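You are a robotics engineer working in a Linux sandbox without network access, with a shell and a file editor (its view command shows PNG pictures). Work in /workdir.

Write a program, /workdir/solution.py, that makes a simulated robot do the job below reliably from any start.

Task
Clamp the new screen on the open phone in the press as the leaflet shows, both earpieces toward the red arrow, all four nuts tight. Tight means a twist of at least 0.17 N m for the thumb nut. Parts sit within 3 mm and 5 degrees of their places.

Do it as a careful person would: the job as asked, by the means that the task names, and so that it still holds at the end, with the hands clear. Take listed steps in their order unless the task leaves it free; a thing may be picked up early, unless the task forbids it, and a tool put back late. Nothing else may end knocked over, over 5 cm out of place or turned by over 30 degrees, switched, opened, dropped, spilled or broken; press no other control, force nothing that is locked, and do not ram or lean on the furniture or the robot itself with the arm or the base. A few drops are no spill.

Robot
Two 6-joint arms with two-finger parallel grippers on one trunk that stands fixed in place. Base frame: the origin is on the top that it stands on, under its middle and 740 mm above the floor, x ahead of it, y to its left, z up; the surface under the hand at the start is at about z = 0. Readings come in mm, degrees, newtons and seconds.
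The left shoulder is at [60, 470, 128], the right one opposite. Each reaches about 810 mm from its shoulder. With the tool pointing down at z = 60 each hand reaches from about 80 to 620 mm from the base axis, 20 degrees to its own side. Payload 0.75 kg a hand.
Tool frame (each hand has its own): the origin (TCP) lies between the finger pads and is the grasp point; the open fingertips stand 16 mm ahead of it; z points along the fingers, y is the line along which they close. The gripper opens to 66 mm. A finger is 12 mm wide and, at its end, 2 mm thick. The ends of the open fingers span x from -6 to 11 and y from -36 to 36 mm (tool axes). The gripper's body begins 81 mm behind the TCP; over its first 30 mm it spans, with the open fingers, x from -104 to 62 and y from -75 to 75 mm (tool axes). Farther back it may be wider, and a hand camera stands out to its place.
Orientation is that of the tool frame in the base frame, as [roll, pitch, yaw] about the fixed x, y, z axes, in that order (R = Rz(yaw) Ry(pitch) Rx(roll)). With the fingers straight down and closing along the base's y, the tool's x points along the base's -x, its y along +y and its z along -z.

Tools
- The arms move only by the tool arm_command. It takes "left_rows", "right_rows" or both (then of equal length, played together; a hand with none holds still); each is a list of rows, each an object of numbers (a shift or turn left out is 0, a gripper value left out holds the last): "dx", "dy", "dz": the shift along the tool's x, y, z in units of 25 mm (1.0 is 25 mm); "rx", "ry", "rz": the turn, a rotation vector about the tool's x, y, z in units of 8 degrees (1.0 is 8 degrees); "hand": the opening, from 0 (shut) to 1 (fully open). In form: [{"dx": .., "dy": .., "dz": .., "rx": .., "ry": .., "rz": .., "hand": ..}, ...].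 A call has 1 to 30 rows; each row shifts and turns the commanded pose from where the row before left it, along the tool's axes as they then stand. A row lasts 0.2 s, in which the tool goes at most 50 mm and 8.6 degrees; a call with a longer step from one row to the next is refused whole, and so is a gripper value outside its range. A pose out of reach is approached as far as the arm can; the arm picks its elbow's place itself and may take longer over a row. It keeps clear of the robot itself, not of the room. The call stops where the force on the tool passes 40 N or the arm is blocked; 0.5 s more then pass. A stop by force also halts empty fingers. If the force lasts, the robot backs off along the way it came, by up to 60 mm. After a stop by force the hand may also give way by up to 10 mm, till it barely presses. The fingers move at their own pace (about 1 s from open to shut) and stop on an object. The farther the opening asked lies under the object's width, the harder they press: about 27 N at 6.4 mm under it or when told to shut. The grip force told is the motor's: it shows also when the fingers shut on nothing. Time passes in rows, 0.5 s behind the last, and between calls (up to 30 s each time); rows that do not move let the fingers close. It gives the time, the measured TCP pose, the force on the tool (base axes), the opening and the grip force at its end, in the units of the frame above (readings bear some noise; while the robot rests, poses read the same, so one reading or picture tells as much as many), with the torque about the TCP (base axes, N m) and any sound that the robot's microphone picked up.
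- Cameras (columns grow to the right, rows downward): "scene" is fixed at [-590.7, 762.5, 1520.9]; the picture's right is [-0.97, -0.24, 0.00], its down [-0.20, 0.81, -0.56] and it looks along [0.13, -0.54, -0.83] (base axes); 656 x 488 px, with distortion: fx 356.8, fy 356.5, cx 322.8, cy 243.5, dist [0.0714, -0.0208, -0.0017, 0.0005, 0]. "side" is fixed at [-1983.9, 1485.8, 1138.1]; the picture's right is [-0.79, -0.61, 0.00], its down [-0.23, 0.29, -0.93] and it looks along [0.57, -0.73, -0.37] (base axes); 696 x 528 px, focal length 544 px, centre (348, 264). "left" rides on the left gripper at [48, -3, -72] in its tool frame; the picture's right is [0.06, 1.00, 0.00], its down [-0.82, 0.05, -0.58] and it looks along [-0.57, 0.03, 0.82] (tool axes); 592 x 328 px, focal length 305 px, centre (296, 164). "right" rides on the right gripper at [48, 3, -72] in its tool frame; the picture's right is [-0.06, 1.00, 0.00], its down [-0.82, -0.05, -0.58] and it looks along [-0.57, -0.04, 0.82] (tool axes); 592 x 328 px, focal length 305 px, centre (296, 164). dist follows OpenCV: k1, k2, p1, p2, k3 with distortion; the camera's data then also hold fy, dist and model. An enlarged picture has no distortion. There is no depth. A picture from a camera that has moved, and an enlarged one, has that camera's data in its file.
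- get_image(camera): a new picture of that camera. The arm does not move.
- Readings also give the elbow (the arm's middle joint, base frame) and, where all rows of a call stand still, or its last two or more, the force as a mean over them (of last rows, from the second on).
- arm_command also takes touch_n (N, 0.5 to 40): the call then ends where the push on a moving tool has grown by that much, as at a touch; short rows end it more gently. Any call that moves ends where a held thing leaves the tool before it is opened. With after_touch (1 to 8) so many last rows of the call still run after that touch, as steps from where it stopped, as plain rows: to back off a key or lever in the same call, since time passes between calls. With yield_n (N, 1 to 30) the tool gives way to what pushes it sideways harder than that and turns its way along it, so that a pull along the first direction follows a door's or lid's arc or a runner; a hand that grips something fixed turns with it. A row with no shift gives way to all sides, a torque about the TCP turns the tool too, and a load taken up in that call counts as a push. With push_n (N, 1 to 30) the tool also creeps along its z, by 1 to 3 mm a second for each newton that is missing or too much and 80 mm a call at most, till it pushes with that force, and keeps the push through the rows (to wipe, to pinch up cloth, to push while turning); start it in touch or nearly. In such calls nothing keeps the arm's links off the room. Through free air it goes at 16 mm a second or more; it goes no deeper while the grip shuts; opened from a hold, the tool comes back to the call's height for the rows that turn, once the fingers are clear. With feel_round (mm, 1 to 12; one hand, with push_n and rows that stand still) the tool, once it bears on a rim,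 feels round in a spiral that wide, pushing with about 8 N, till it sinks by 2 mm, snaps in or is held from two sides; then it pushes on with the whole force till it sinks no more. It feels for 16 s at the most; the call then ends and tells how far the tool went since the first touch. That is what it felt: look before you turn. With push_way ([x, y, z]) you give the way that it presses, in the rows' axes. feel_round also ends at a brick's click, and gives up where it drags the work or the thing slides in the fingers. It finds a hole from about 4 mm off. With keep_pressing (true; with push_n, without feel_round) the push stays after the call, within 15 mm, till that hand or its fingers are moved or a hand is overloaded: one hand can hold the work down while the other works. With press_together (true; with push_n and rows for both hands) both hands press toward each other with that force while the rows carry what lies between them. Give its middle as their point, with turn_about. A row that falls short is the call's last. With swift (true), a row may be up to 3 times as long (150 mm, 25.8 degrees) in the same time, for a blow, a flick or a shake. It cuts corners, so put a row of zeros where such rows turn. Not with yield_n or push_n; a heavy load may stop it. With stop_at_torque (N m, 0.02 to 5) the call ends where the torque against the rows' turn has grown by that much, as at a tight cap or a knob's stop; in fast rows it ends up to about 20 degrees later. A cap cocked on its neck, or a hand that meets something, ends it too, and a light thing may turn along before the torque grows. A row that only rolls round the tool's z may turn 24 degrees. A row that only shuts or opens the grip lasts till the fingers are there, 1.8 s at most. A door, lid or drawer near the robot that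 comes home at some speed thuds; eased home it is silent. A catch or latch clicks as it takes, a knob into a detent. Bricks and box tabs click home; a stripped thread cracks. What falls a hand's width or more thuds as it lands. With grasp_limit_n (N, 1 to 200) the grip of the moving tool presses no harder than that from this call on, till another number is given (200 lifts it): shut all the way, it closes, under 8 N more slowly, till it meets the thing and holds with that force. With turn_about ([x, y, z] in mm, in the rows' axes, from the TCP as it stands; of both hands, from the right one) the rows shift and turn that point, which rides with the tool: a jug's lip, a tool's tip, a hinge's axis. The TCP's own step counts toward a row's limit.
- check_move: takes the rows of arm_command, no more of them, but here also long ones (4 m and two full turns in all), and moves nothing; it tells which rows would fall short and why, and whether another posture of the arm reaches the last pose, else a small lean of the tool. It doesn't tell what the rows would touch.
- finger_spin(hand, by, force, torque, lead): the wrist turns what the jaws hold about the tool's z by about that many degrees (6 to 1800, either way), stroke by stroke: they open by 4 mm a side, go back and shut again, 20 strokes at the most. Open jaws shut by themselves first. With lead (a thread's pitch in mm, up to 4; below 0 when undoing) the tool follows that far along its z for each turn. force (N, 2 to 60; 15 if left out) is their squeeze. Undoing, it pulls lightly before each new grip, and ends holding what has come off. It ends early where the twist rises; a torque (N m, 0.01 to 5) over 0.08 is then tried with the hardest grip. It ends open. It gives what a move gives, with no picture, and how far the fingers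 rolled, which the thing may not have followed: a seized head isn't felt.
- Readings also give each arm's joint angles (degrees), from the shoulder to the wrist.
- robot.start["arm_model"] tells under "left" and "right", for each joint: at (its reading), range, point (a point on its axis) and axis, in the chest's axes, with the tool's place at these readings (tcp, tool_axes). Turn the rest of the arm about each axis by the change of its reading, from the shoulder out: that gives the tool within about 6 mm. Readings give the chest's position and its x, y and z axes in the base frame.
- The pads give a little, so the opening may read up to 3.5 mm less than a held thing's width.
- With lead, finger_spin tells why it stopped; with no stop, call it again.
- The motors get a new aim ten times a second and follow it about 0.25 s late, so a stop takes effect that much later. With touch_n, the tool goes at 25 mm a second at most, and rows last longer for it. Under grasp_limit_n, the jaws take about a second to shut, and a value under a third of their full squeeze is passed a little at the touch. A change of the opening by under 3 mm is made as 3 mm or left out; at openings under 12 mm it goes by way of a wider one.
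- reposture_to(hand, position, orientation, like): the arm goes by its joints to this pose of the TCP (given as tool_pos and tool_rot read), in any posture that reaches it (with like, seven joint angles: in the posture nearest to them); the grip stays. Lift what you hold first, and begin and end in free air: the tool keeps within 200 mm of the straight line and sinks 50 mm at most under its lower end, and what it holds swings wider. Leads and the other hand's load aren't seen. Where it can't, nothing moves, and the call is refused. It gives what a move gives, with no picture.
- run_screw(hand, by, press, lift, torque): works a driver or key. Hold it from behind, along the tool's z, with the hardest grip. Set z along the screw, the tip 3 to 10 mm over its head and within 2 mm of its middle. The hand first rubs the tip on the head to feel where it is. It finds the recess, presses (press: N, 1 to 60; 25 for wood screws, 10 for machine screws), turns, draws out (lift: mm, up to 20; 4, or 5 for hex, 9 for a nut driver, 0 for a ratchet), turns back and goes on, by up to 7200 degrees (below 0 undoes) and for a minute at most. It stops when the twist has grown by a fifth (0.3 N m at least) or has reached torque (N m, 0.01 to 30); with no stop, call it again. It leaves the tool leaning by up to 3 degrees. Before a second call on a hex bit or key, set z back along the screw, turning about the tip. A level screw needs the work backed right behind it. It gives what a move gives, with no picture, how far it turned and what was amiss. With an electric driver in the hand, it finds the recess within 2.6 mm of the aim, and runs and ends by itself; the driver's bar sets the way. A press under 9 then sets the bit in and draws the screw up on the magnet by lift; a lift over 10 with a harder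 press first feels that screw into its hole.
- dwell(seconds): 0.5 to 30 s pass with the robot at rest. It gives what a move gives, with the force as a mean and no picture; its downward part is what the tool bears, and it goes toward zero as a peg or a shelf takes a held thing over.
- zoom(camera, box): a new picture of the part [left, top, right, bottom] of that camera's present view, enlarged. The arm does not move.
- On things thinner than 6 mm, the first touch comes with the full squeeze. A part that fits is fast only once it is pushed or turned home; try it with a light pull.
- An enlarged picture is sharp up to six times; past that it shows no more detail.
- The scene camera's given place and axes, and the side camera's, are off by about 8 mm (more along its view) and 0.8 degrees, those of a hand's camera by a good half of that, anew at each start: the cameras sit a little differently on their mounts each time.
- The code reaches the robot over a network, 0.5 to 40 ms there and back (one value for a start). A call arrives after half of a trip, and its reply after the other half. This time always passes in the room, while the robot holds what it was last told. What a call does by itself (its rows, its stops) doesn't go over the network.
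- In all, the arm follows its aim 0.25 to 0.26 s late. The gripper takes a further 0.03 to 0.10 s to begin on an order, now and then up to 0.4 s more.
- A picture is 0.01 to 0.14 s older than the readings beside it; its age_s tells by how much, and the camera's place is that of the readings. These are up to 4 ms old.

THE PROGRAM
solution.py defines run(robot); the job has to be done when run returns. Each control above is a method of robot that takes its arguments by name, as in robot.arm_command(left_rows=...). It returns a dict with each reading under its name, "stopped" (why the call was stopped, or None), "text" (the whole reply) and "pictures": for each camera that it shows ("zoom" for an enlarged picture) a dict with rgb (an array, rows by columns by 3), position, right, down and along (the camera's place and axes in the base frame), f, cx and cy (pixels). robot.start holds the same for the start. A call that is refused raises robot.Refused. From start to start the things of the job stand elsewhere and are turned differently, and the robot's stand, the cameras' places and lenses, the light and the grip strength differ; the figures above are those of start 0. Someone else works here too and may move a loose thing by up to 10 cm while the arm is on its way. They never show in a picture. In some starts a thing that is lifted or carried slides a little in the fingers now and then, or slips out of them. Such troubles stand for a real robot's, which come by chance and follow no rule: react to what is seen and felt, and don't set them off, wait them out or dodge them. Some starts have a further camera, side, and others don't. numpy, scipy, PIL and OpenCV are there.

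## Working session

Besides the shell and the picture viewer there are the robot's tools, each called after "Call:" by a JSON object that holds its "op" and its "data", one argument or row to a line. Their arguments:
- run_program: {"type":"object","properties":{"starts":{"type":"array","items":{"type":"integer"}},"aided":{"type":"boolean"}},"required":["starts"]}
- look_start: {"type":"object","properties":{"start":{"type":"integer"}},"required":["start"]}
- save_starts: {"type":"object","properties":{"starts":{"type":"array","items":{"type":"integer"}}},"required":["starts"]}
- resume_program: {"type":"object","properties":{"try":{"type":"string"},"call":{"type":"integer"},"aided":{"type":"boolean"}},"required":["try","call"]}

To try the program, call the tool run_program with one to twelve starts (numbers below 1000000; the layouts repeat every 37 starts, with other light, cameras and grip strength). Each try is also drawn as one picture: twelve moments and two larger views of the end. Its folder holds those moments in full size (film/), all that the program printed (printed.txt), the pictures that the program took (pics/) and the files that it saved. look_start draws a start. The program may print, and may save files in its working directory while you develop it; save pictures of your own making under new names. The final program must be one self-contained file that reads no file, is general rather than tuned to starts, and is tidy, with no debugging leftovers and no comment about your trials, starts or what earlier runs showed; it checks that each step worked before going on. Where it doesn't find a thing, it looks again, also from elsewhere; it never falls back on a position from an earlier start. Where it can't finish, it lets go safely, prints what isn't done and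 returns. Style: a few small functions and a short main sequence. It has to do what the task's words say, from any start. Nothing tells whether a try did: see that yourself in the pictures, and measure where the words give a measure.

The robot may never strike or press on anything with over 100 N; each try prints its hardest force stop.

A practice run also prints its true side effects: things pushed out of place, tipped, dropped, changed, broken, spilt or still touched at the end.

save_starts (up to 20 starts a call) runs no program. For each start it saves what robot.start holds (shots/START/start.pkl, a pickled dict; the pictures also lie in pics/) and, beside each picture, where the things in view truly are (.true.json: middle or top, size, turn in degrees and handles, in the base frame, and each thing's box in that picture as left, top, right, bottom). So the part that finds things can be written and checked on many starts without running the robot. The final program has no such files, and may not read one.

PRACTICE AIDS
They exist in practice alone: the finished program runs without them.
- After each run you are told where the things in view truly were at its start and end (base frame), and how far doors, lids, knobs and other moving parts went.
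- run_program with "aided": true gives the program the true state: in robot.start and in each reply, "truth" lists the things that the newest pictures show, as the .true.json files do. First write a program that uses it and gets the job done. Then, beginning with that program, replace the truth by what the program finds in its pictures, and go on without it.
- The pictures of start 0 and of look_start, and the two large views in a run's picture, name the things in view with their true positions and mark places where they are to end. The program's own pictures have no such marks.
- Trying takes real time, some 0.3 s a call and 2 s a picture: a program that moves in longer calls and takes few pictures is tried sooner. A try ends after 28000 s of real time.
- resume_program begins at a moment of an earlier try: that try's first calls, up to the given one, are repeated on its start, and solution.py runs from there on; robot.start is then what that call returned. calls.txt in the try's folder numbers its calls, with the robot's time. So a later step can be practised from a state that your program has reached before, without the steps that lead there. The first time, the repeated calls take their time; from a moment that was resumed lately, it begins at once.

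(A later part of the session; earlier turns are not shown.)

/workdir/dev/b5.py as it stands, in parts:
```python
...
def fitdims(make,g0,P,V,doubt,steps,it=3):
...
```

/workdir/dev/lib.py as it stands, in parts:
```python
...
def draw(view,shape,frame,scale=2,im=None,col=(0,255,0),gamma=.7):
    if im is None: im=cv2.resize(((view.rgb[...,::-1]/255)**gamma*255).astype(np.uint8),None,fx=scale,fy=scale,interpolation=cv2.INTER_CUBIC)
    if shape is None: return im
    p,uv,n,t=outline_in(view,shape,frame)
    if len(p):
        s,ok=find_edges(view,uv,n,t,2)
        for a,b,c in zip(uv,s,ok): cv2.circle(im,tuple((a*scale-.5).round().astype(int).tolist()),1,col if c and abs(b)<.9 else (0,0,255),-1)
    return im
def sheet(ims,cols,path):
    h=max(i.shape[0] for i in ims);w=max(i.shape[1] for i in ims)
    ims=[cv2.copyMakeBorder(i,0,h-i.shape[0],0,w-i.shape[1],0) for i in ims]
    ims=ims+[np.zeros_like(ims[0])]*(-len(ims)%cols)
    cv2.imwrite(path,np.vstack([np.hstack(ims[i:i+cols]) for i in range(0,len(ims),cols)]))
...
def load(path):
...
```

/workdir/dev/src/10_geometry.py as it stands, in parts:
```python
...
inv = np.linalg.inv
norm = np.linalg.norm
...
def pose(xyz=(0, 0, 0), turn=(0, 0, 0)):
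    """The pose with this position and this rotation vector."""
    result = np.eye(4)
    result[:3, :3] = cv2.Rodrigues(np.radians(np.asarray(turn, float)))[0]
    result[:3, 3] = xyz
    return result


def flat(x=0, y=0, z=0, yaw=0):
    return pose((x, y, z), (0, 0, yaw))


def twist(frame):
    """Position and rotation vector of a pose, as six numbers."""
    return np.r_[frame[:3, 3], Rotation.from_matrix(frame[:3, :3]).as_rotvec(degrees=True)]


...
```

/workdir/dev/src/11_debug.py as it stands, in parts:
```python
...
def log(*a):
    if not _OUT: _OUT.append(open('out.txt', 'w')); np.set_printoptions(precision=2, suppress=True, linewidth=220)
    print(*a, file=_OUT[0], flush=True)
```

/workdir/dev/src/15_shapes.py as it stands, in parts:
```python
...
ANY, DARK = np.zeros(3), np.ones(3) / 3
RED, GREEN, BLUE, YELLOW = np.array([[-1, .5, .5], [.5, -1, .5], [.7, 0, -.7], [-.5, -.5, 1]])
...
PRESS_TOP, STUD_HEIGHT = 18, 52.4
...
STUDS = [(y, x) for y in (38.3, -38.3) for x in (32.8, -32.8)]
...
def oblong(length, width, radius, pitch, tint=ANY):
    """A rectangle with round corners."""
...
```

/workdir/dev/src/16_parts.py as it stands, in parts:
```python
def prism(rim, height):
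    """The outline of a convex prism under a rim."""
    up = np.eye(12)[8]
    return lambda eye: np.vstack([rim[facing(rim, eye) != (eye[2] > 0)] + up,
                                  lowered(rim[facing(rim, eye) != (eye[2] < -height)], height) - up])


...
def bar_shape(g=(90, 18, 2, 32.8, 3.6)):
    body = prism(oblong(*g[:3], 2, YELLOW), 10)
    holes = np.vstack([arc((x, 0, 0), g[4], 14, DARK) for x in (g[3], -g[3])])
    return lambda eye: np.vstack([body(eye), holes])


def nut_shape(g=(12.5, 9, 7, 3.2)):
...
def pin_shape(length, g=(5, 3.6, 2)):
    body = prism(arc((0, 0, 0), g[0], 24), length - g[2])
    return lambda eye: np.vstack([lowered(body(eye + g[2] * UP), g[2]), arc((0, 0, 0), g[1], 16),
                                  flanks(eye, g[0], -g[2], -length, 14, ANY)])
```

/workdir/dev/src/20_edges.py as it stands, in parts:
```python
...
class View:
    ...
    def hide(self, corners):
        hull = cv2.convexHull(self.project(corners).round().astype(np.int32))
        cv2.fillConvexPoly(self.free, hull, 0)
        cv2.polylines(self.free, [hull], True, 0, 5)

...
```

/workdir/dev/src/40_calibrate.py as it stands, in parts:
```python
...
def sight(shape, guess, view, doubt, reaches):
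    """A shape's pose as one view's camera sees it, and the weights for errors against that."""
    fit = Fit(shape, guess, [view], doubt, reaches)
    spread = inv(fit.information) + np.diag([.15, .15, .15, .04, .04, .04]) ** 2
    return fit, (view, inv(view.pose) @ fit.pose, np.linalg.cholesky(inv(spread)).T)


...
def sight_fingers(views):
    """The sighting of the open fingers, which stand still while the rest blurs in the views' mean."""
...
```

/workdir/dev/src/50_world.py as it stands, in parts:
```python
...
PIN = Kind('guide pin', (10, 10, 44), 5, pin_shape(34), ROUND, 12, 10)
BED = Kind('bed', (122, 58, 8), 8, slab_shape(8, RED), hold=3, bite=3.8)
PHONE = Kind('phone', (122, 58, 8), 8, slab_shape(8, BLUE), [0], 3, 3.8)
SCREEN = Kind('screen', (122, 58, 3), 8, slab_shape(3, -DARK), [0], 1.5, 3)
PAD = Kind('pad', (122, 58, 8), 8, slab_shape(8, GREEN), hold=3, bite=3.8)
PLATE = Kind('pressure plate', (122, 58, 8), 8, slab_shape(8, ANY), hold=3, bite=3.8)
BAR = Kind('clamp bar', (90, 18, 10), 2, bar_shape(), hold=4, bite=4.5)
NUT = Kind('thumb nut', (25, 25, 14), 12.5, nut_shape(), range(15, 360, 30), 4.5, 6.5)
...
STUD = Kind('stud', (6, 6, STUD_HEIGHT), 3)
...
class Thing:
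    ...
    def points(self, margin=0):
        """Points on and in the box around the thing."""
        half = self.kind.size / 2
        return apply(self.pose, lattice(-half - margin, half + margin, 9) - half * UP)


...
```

```bash
cd /workdir/dev; cat > b10.py <<'EOF'
from lib import *
from b5 import fitdims
K={k.name:k for k in(PIN,BED,PHONE,SCREEN,PAD,PLATE,BAR,NUT)}
T={'bed':(8,RED),'phone':(8,BLUE),'screen':(3,-DARK),'pad':(8,GREEN),'pressure plate':(8,ANY)}
res={}
for st in (6,18,2):
    D,A,un=load(f'../runs/014_start{st}/log.pkl');ims=[];hs=[]
    for tag,name,P,V in D['data']:
        V=[un(v) for v in V];k=K[name]
        if tag=='src':
            if name in T:
                h,t=T[name];g,P2,s,m=fitdims(lambda g:prism(np.vstack([oblong(122,58,g[2],3,t)])*1+(lambda r:np.c_[np.sign(r[:,:2])*[(g[0]-122)/2,(g[1]-58)/2],np.zeros((len(r),10))])(oblong(122,58,g[2],3,t)),g[3]),(122,58,7.9,h),P,V,(5,5,5,2,2,3),(2,2,.5,1))
            elif k is BAR: g,P2,s,m=fitdims(lambda g:bar_shape(g),(89.9,17.9,1.9,32.8,3.6),P,V,(5,5,5,2,2,3),(1,1,.01,1,1))
            elif k is NUT: g,P2,s,m=fitdims(lambda g:nut_shape(g),(12.5,9,7,3.2),P,V,(5,5,5,1,1,10),(1,1,1,1))
            else: g,P2,s,m=fitdims(lambda g:pin_shape(g[3],g),(5,3.6,2,34),P,V,(5,5,5,1,1,10),(1,1,1,1))
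            res.setdefault(name,[]).append(np.r_[g,P2[2,3],m])
            if k is not PIN and k is not NUT: ims+=[draw(v,k.shape,P,.75) for v in V]
        if tag=='hold': hs.append(draw(V[0],pin_shape(44) if k is PIN else k.shape,P,.75))
    sheet(ims,4,f'../pics/a{st}.png');sheet(hs[4:],4,f'../pics/h{st}.png')
for n,r in res.items(): print(n);print(np.array(r) if len(r)<7 else np.c_[np.median(r,0),np.std(r,0)].T)
EOF
python b10.py
```

```text
guide pin
[[ 5.    3.62  2.22 36.39 47.94  0.85]
 [ 0.02  0.06  0.26  0.52  1.19  0.06]]
bed
[[121.85  57.54   7.18   7.49  20.94   0.98]
 [121.92  57.48   6.87   7.53  21.08   1.  ]
 [121.84  57.43   7.13   7.64  21.41   0.99]]
phone
[[121.54  56.63   7.26   9.5   21.78   0.9 ]
 [121.59  57.9    7.13   6.87  21.93   0.92]
 [119.42  56.25   6.57   9.5   22.36   0.86]]
screen
[[121.04  57.42   7.39   4.34  16.92   0.93]
 [121.3   57.53   7.08   3.19  16.47   0.98]]
pad
[[121.49  57.7    7.22   7.23  20.78   0.98]
 [121.41  57.47   6.98   8.66  21.52   0.95]
 [120.75  56.93   6.87   7.17  23.59   0.89]]
pressure plate
[[121.65  57.08   6.68   8.7    6.9    0.93]
 [120.68  56.88   6.86   1.97   7.74   0.99]
 [121.15  56.99   6.86   8.77   7.82   0.84]]
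clamp bar
[[89.93 17.68  1.9  32.87  3.95  8.38  0.87]
 [88.97 17.34  1.9  32.66  4.01 10.66  0.85]
 [89.35 17.66  1.9  32.73  4.   10.4   0.75]
 [89.78 17.54  1.9  32.86  3.98  9.4   0.93]
 [89.1  17.45  1.9  32.77  3.98 10.6   0.91]
 [89.84 17.54  1.9  32.87  4.01  9.47  0.97]]
thumb nut
[[12.54 10.39  7.    3.33 14.24  0.91]
 [ 0.05  0.17  0.    0.02  1.39  0.12]]
```

View /workdir/pics/h2.png

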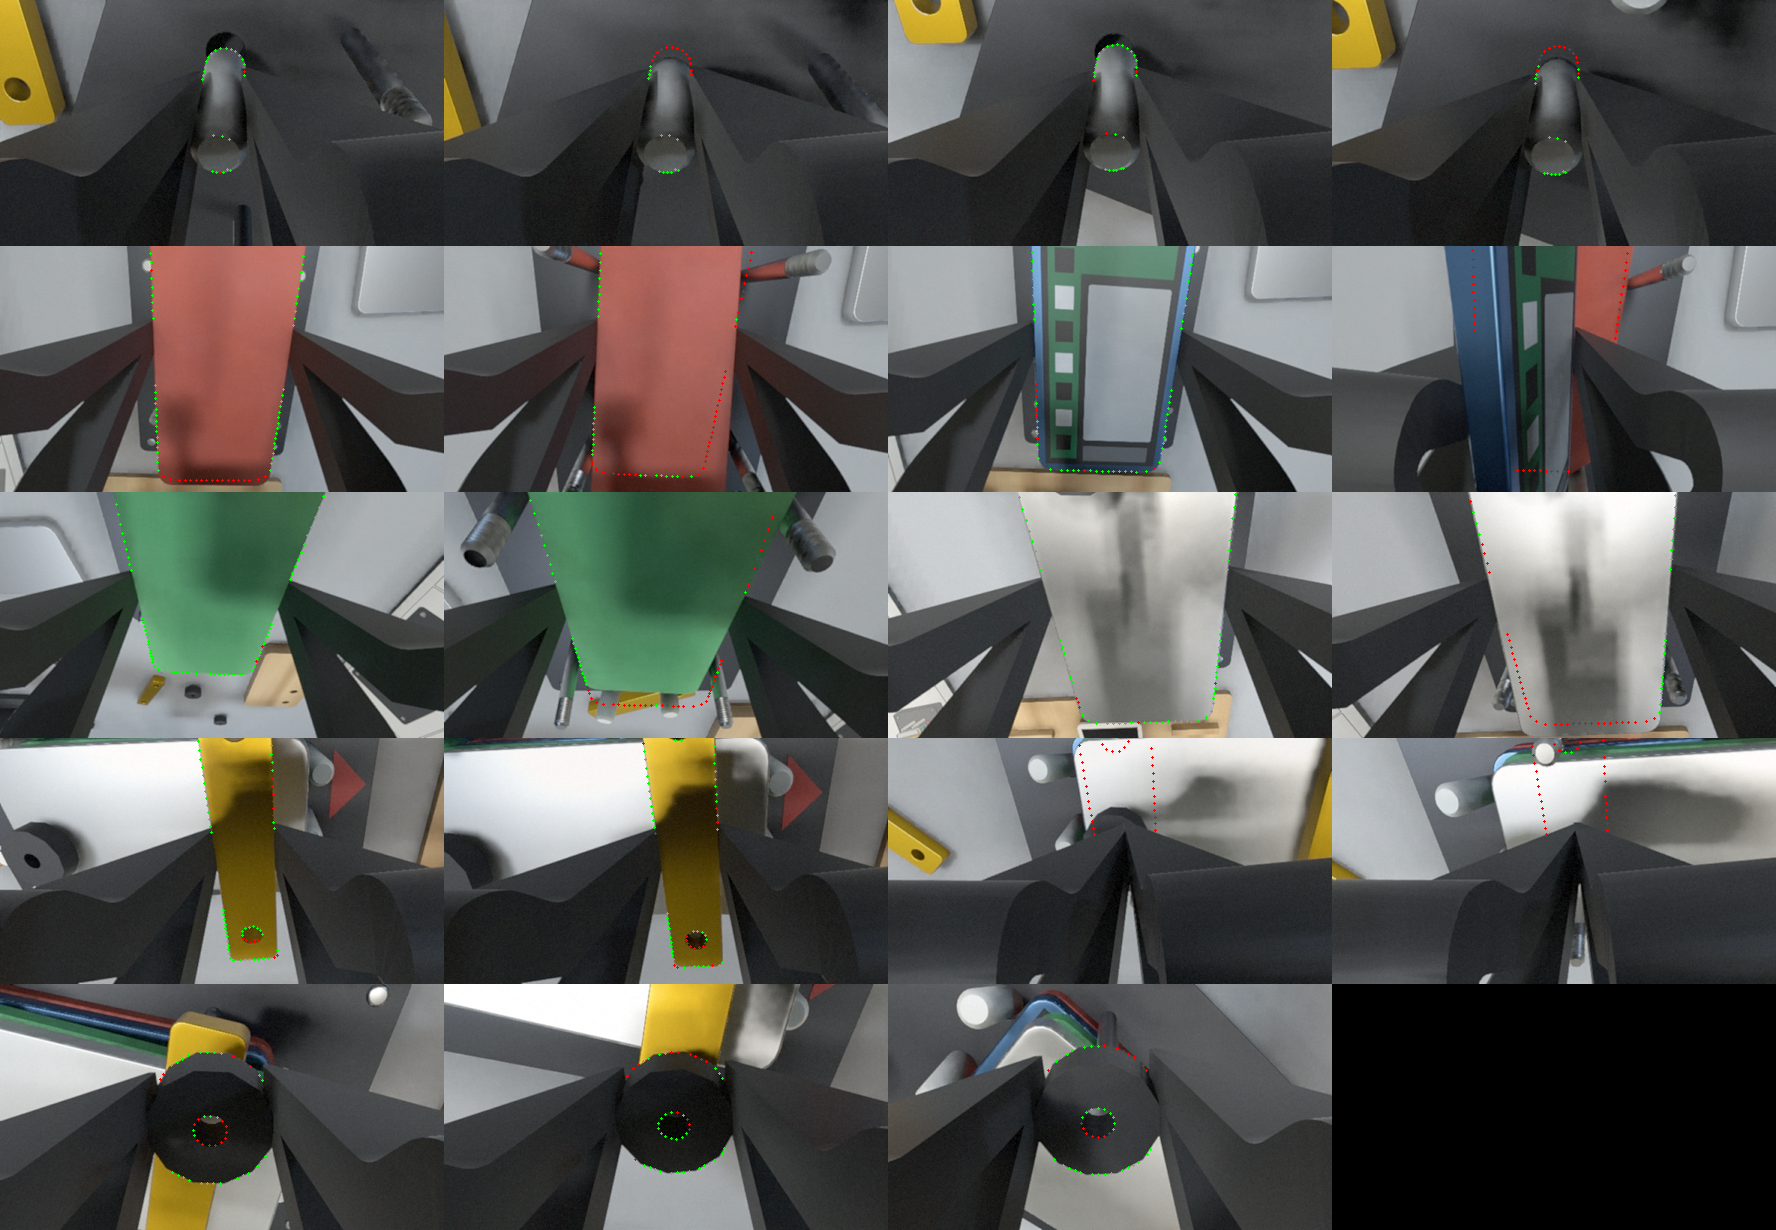

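View /workdir/pics/a6.png

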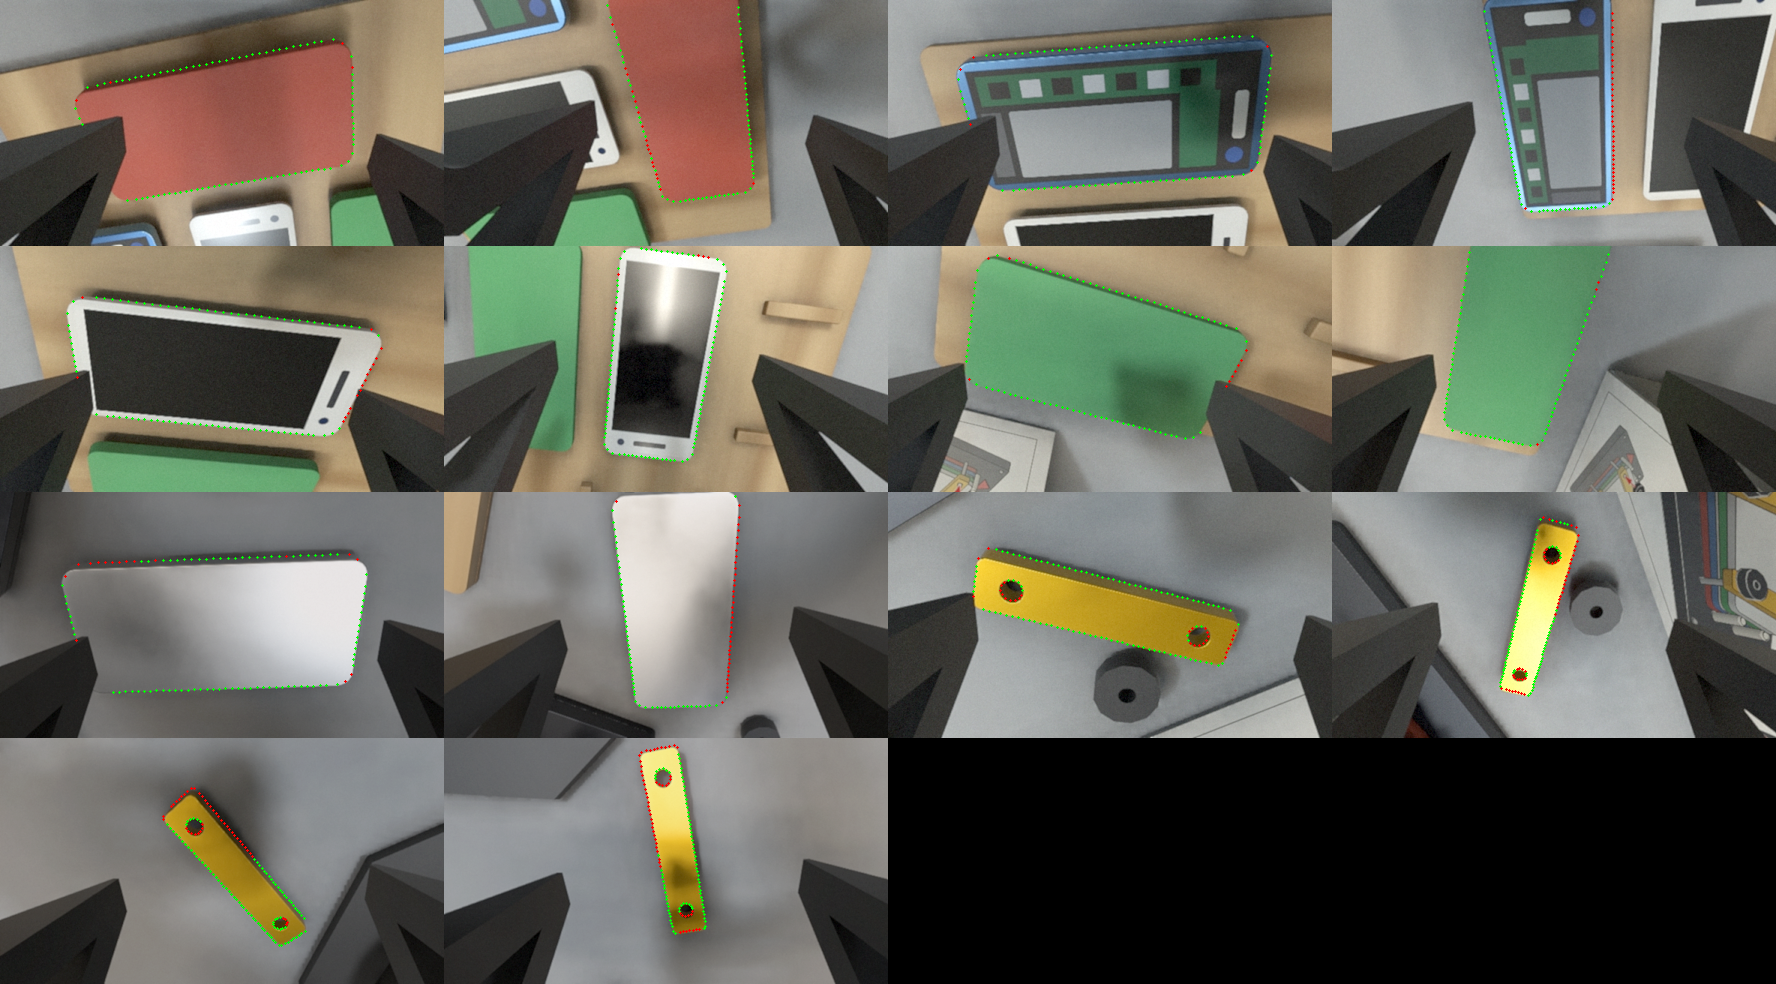

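```bash
cd /workdir/dev; grep "press \[" ../runs/014_start18/out.txt | head -12;  grep "press \[" ../runs/014_start2/out.txt | head -12; cat > b11.py <<'EOF'
from lib import *
D,A,un=load(f'../runs/014_start18/log.pkl');hs=[]
for tag,name,P,V in D['data'][:20]:
    v=un(V[0])
    if tag=='hold': hs.append(draw(v,pin_shape(44),P,.75,gamma=.5))
    if tag=='press': hs.append(draw(v,press_shape,D['press'],.75,gamma=.5))
sheet(hs,3,f'../pics/a.png')
EOF
python b11.py; grep -A40 -m1 FEEL ../runs/014_start18/out.txt | tail -28 | grep -v "^left" | head -12
```

```text
  press [ 0.36 -0.54  0.21  0.   -0.   -0.  ] 0.64 37.0
  press [ 0.19 -0.83  0.39 -0.01  0.    0.04] 0.73 69.0
  press [ 0.26  0.07  0.03  0.01 -0.04  0.  ] 0.63 63.0
  press [-0.14  0.2  -0.16 -0.   -0.02  0.03] 0.53 44.0
  press [-0.27 -0.17 -0.08  0.    0.01  0.04] 0.4 40.0
  press [ 0.89 -0.75  1.22 -0.01 -0.01  0.05] 0.39 41.0
  press [-0.29 -0.34  0.   -0.    0.01 -0.05] 0.18 19.0
  press [-0.11 -0.29 -0.02 -0.    0.   -0.01] 0.13 14.0
  press [ 0.24 -0.17  0.06 -0.   -0.    0.06] 0.39 48.0
  press [-0.23 -0.57 -0.14 -0.   -0.01 -0.03] 0.36 45.0
  press [0.11 0.   0.29 0.01 0.   0.09] 0.34 41.0
  press [-0.58  0.09 -0.18  0.01  0.01 -0.04] 0.37 39.0
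  press [ 0.06 -0.35 -0.03 -0.   -0.   -0.02] 0.67 34.0
  press [-0.35 -0.29 -0.09  0.   -0.   -0.  ] 0.81 54.0
  press [-0.03  0.23 -0.05  0.01  0.    0.04] 0.33 41.0
  press [-0.31  0.11 -0.19  0.    0.    0.03] 0.18 19.0
  press [ 0.4   0.13 -0.13 -0.01 -0.02  0.08] 0.36 46.0
  press [ 0.48  0.06 -0.15  0.   -0.01  0.04] 0.42 53.0
  press [-0.03 -1.    2.04 -0.01  0.   -0.01] 0.31 30.0
  press [-0.25 -0.89  2.22 -0.01 -0.   -0.08] 0.22 28.0
  press [-0.22 -0.29  0.09  0.    0.01  0.01] 0.41 46.0
  press [-0.49  0.07 -0.08  0.   -0.   -0.03] 0.18 22.0
  press [ 0.05  0.33 -0.23  0.   -0.01 -0.07] 0.36 31.0
  press [-0.61 -0.22 -0.12 -0.    0.01  0.  ] 0.68 56.0
  SPIN clock: 894.1
right_tool_pos: [329.1, -472.3, 229.0]
right_tool_rot: [-175.4, 1.8, 179.2]
right_contact_force: [-0.1, 0.3, -0.4]
right_mean force: [-0.65, 0.05, -0.09]
right_ft_torque [ 1.51 -3.24 -2.58] 894.1
  SPIN clock: 955.0
right_tool_pos: [329.5, -472.2, 229.0]
right_tool_rot: [-175.4, 1.8, 179.2]
right_contact_force: [0.1, 0.5, 0.7]
```

View /workdir/pics/a.png

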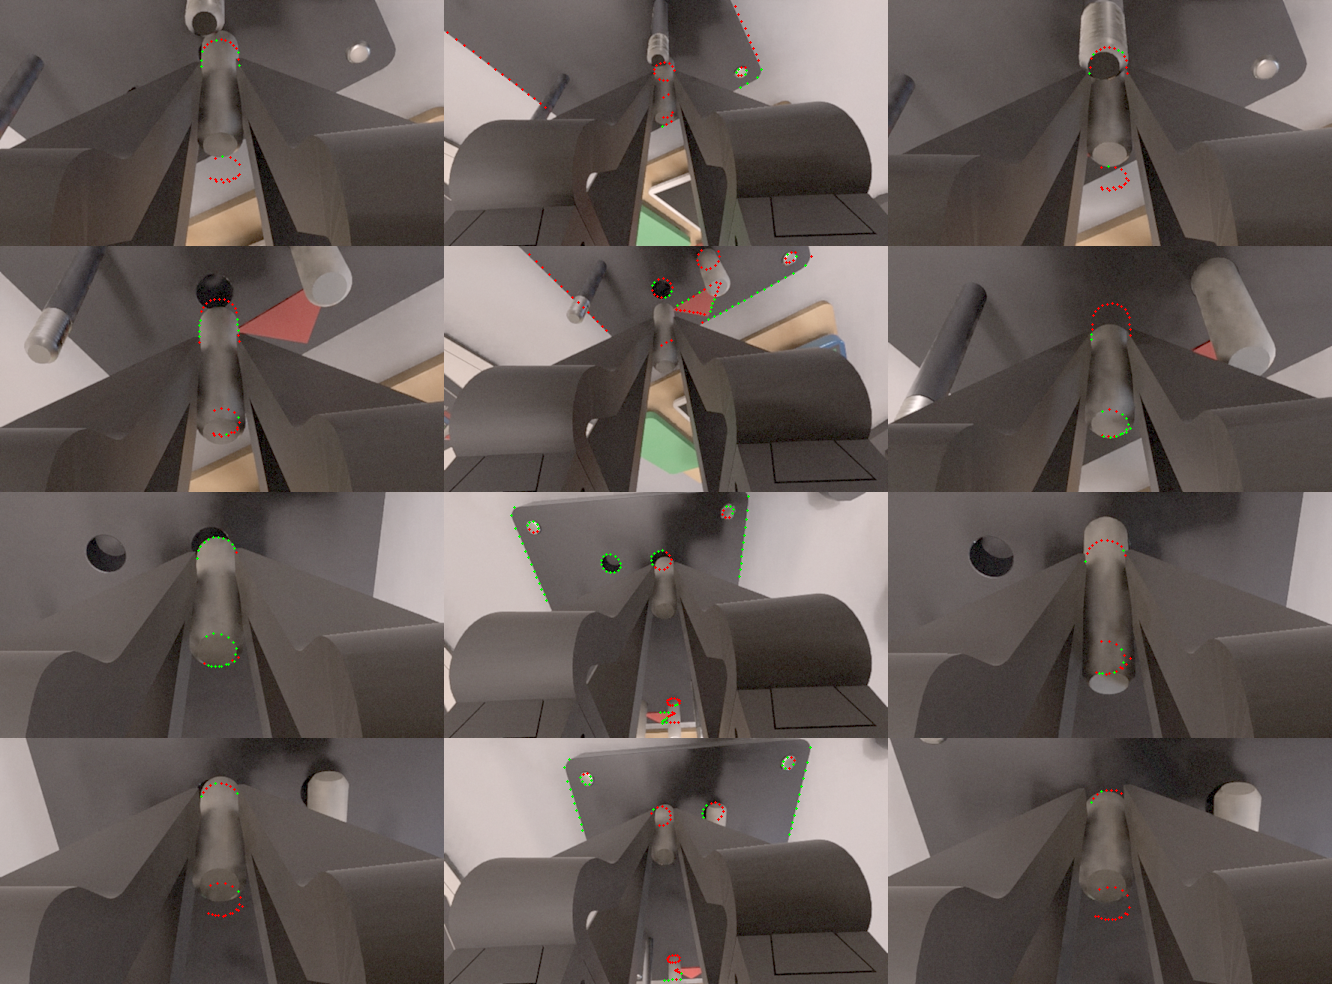

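```bash
cd /workdir/dev; cat > b12.py <<'EOF'
from lib import *
import lib
lib.log=lambda *a:None
K={k.name:k for k in(PIN,BED,PHONE,SCREEN,PAD,PLATE,BAR,NUT)}
out={}
for st in (6,18,2):
    D,A,un=load(f'../runs/014_start{st}/log.pkl');press=D['press'];placed=[];S={a:[] for a in A.values()};tags={a:[] for a in A.values()};F={}
    for a in A.values(): F[a]=sight_fingers([un(p) for p in D['sv']+D['cv'] if p['side']==a.side])
    def add(v,tag,hide=()):
        for t in hide+[Thing(STUD,press@flat(*at,STUD_HEIGHT)) for at in STUDS]: v.hide(t.points(1))
        f,s=sight(press_shape,press,v,(30,30,20,5,5,5),(7,4.5,3,2))
        if f.match>.7 and f.count>35: S[v.arm].append(s);tags[v.arm].append((tag,f.match,f.count))
    for p in D['cv']:add(un(p),'cal',[])
    for p in D['sv']:add(un(p),'survey',[])
    for tag,name,P,V in D['data']:
        if tag=='dst':placed.append(Thing(K[name],P))
        if tag=='hold':held=Thing(K[name],P)
        if tag=='press' and len(placed)<6: add(un(V[0]),name,placed+[held])
    print('start',st)
    for a in A.values():
        for (v,seen,W),t in zip(S[a],tags[a]):
            e=twist(inv(press)@v.pose@seen);sp=np.sqrt(np.diag(inv(W.T@W)))
            print(a.side[0],t[0][:6].ljust(6),round(t[1],2),int(t[2]),e,'chi',norm(W@e).round(1),'sp',sp[:3])
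    out[st]=({a.side:[(v.q,seen,W,t) for (v,seen,W),t in zip(S[a],tags[a])] for a in A.values()},{a.side:F[a][1:] for a in A.values()},D['start'],press)
pickle.dump(out,open('sight014.pkl','wb'))
EOF
python b12.py | sed -E 's/ +/ /g' | head -64
```

```text
start 6
l cal 0.99 181 [-0.03 0.22 0.11 0.36 -0.1 0.07] chi 2.0 sp [0.21 0.17 0.32]
l cal 0.94 76 [ 0.08 -0.13 0.02 0.41 0.17 -0.07] chi 2.2 sp [0.29 0.21 0.22]
l cal 0.98 199 [-0. -0.25 0.32 0.2 -0.09 -0.09] chi 2.0 sp [0.18 0.18 0.35]
l cal 0.96 104 [ 0.19 -0.09 0.21 0.31 0.04 -0. ] chi 1.4 sp [0.25 0.19 0.27]
l cal 0.95 88 [-0.29 0.17 -0.43 0.35 0.28 0.16] chi 1.7 sp [0.62 0.38 0.71]
l cal 0.97 133 [-0.25 0.08 -0. 0.32 0.03 -0.03] chi 2.3 sp [0.42 0.29 0.48]
l cal 1.0 92 [-0.24 -0.08 0.24 0.24 -0.25 0.05] chi 1.4 sp [0.22 0.26 0.56]
l cal 0.92 147 [ 0.29 0.17 -0.47 0.14 0.21 0.09] chi 2.5 sp [0.17 0.36 0.32]
l cal 0.93 147 [ 0.13 -0.06 0.21 0.18 -0. 0.01] chi 1.2 sp [0.21 0.19 0.31]
l survey 0.95 39 [ 2.04 -0.51 3.41 -0. 0.92 0.46] chi 6.3 sp [2.55 2.93 6.52]
l survey 0.99 86 [ 0.74 1.23 -0.28 -0.02 -0.08 -0.08] chi 5.8 sp [1.62 1.38 3.68]
l survey 0.99 176 [ 0.93 0.82 -0.19 0.36 -0.23 -0.03] chi 5.9 sp [0.92 0.21 0.97]
l survey 0.98 111 [ 0.79 1.22 -0.43 0.17 -0.02 -0.04] chi 7.8 sp [0.75 0.21 0.94]
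r cal 1.0 135 [-0.09 -0.23 0.22 0.42 -0.06 0.06] chi 1.8 sp [0.25 0.21 0.33]
r cal 0.93 139 [-0.04 -0.59 0.09 0.78 -0.15 0.11] chi 4.4 sp [0.18 0.29 0.43]
r cal 0.98 156 [-0.62 -0.11 -0.07 0.78 -0.28 0.09] chi 4.2 sp [0.21 0.18 0.29]
r cal 0.99 131 [-0.05 0.2 0.2 0.37 -0. -0.13] chi 2.4 sp [0.36 0.29 0.45]
r cal 0.98 123 [ 0.16 -0.14 -0.26 0.52 0.06 0.03] chi 2.8 sp [0.47 0.19 0.29]
r cal 0.98 135 [-1. 0.14 -0.2 0.66 -0.52 -0.02] chi 7.2 sp [0.19 0.29 0.29]
r cal 0.98 193 [ 0.4 0.1 0.65 0.44 0.34 -0.16] chi 3.4 sp [0.21 0.17 0.29]
r cal 0.96 109 [-0.77 0.33 -0.05 0.65 -0.62 -0.1 ] chi 6.8 sp [0.2 0.39 0.38]
r cal 0.96 195 [-0.03 -0.31 0.17 1.04 -0.14 0.09] chi 3.5 sp [0.19 0.18 0.29]
r survey 0.98 59 [-0.46 4.21 -2.06 1.75 0.05 0.26] chi 18.2 sp [1.44 1.4 3.98]
r survey 0.96 109 [-1.79 2.44 0.34 0.55 -0.27 0.02] chi 13.6 sp [1.25 0.65 1.75]
r survey 0.95 74 [-2.64 2.01 0.43 0.81 0.03 0.01] chi 11.5 sp [1.61 0.25 2.24]
r guide 0.96 45 [ 0.05 -1.33 -0.35 0.61 -0.25 0.22] chi 5.5 sp [0.27 0.52 0.52]
r guide 0.91 42 [-0.14 -1.18 -0.26 0.68 0.02 0.09] chi 5.0 sp [0.22 0.48 0.84]
r guide 0.86 54 [ 0.22 0.52 -0.39 0.48 -0.22 0.02] chi 5.9 sp [0.21 0.3 0.33]
r guide 0.92 45 [ 0.07 0.36 -0.62 0.68 -0.02 0.04] chi 4.3 sp [0.24 0.37 0.61]
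start 18
l cal 0.96 188 [ 0.15 -0.19 0.12 0.35 0.22 0.08] chi 2.2 sp [0.19 0.17 0.3 ]
l cal 0.97 121 [ 0.09 0.22 -0.29 0.2 0.06 -0.03] chi 2.6 sp [0.2 0.18 0.18]
l cal 1.0 106 [-0.2 -0.03 0.11 0.27 -0.03 0.03] chi 1.7 sp [0.26 0.19 0.25]
l cal 0.98 129 [-0.03 -0.17 -0.17 0.19 0.04 0. ] chi 1.1 sp [0.39 0.18 0.35]
l cal 0.98 113 [-0.65 -0.24 -0.65 0.12 0.01 -0.01] chi 2.7 sp [0.47 0.36 0.54]
l cal 1.0 98 [-0.18 -0.13 0.15 0.32 -0.25 0.14] chi 2.0 sp [0.27 0.29 0.51]
l cal 1.0 121 [-0.02 -0.18 0.28 0.55 0.03 0.03] chi 3.5 sp [0.2 0.17 0.22]
l cal 0.97 136 [ 0.16 0.05 -0.15 0.23 0.19 0.01] chi 2.4 sp [0.17 0.35 0.36]
l cal 0.97 152 [-0.03 -0.05 0.14 0.31 0.02 -0.06] chi 1.7 sp [0.18 0.18 0.31]
l survey 0.96 121 [ 0.1 0.92 -0.32 0.42 0.11 0.03] chi 4.9 sp [0.36 0.41 1.12]
l survey 0.98 139 [-0.2 0.78 -0.03 0.36 0.17 -0.02] chi 4.2 sp [0.54 0.4 1.09]
l survey 0.98 182 [ 0.74 0.07 0.7 0.19 -0.25 -0.05] chi 2.6 sp [0.34 0.19 0.55]
l survey 0.96 115 [ 1.11 0.59 0.49 0.27 -0.44 0.09] chi 6.1 sp [0.57 0.25 1.2 ]
r cal 0.99 153 [-0.1 0.07 -0.23 -0.21 -0.07 -0. ] chi 0.9 sp [0.21 0.18 0.36]
r cal 0.97 111 [-0.03 -0.08 0.18 0.15 -0.21 0.08] chi 1.8 sp [0.27 0.19 0.2 ]
r cal 0.99 196 [-0.16 0.13 0.05 -0.08 -0.03 -0.03] chi 1.2 sp [0.19 0.18 0.35]
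r cal 0.98 160 [ 0. -0.07 -0.34 0.06 0.06 -0.07] chi 2.1 sp [0.32 0.18 0.35]
r cal 0.99 133 [ 0.07 -0.08 -0.03 0.03 -0.18 0.06] chi 1.6 sp [0.26 0.18 0.24]
r cal 0.98 198 [ 0.56 -0. -0.01 -0.19 -0.01 -0.02] chi 2.4 sp [0.31 0.17 0.29]
r cal 0.99 177 [0.03 0.1 0. 0.23 0.21 0.01] chi 1.3 sp [0.21 0.17 0.33]
r cal 0.95 134 [-0.19 0.31 -0.41 -0.1 -0.2 -0.03] chi 2.0 sp [0.2 0.32 0.31]
r cal 0.98 178 [-0.08 -0.07 -0.07 -0.22 0. 0.04] chi 1.4 sp [0.18 0.18 0.28]
r survey 1.0 36 [-1.04 2.57 -2.02 0.03 1.36 0.76] chi 8.1 sp [2.88 2.91 5.46]
r survey 1.0 40 [-4.67 0.02 2.81 -0.65 0.4 0.16] chi 5.1 sp [5.19 3.33 6.96]
r survey 1.0 160 [-1.2 1.21 -1.66 0.75 -0.01 0.06] chi 10.6 sp [2.32 0.24 1.95]
r survey 0.97 65 [-1.75 1.66 -1.9 1. 1.21 -0.16] chi 12.1 sp [1.53 0.55 2.55]
r guide 0.95 52 [ 0.28 -1.09 0.3 0.14 0.01 0.22] chi 5.4 sp [0.23 0.6 0.76]
r guide 0.87 52 [ 0.2 0.09 0.1 -0.13 -0.16 -0.03] chi 1.6 sp [0.21 0.34 0.26]
start 2
l cal 1.0 174 [ 0.19 0.13 0.15 -0.09 0.07 0.01] chi 1.5 sp [0.23 0.18 0.41]
l cal 0.97 153 [ 0.15 -0.22 -0.2 -0.02 0.08 -0.09] chi 1.1 sp [0.24 0.27 0.22]
l cal 0.95 153 [-0.04 -0. 0.36 0.15 -0.03 0.01] chi 1.3 sp [0.19 0.18 0.34]
l cal 0.97 137 [-0.26 -0.28 -0.23 -0.02 0.07 -0. ] chi 1.1 sp [0.31 0.36 0.5 ]
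```

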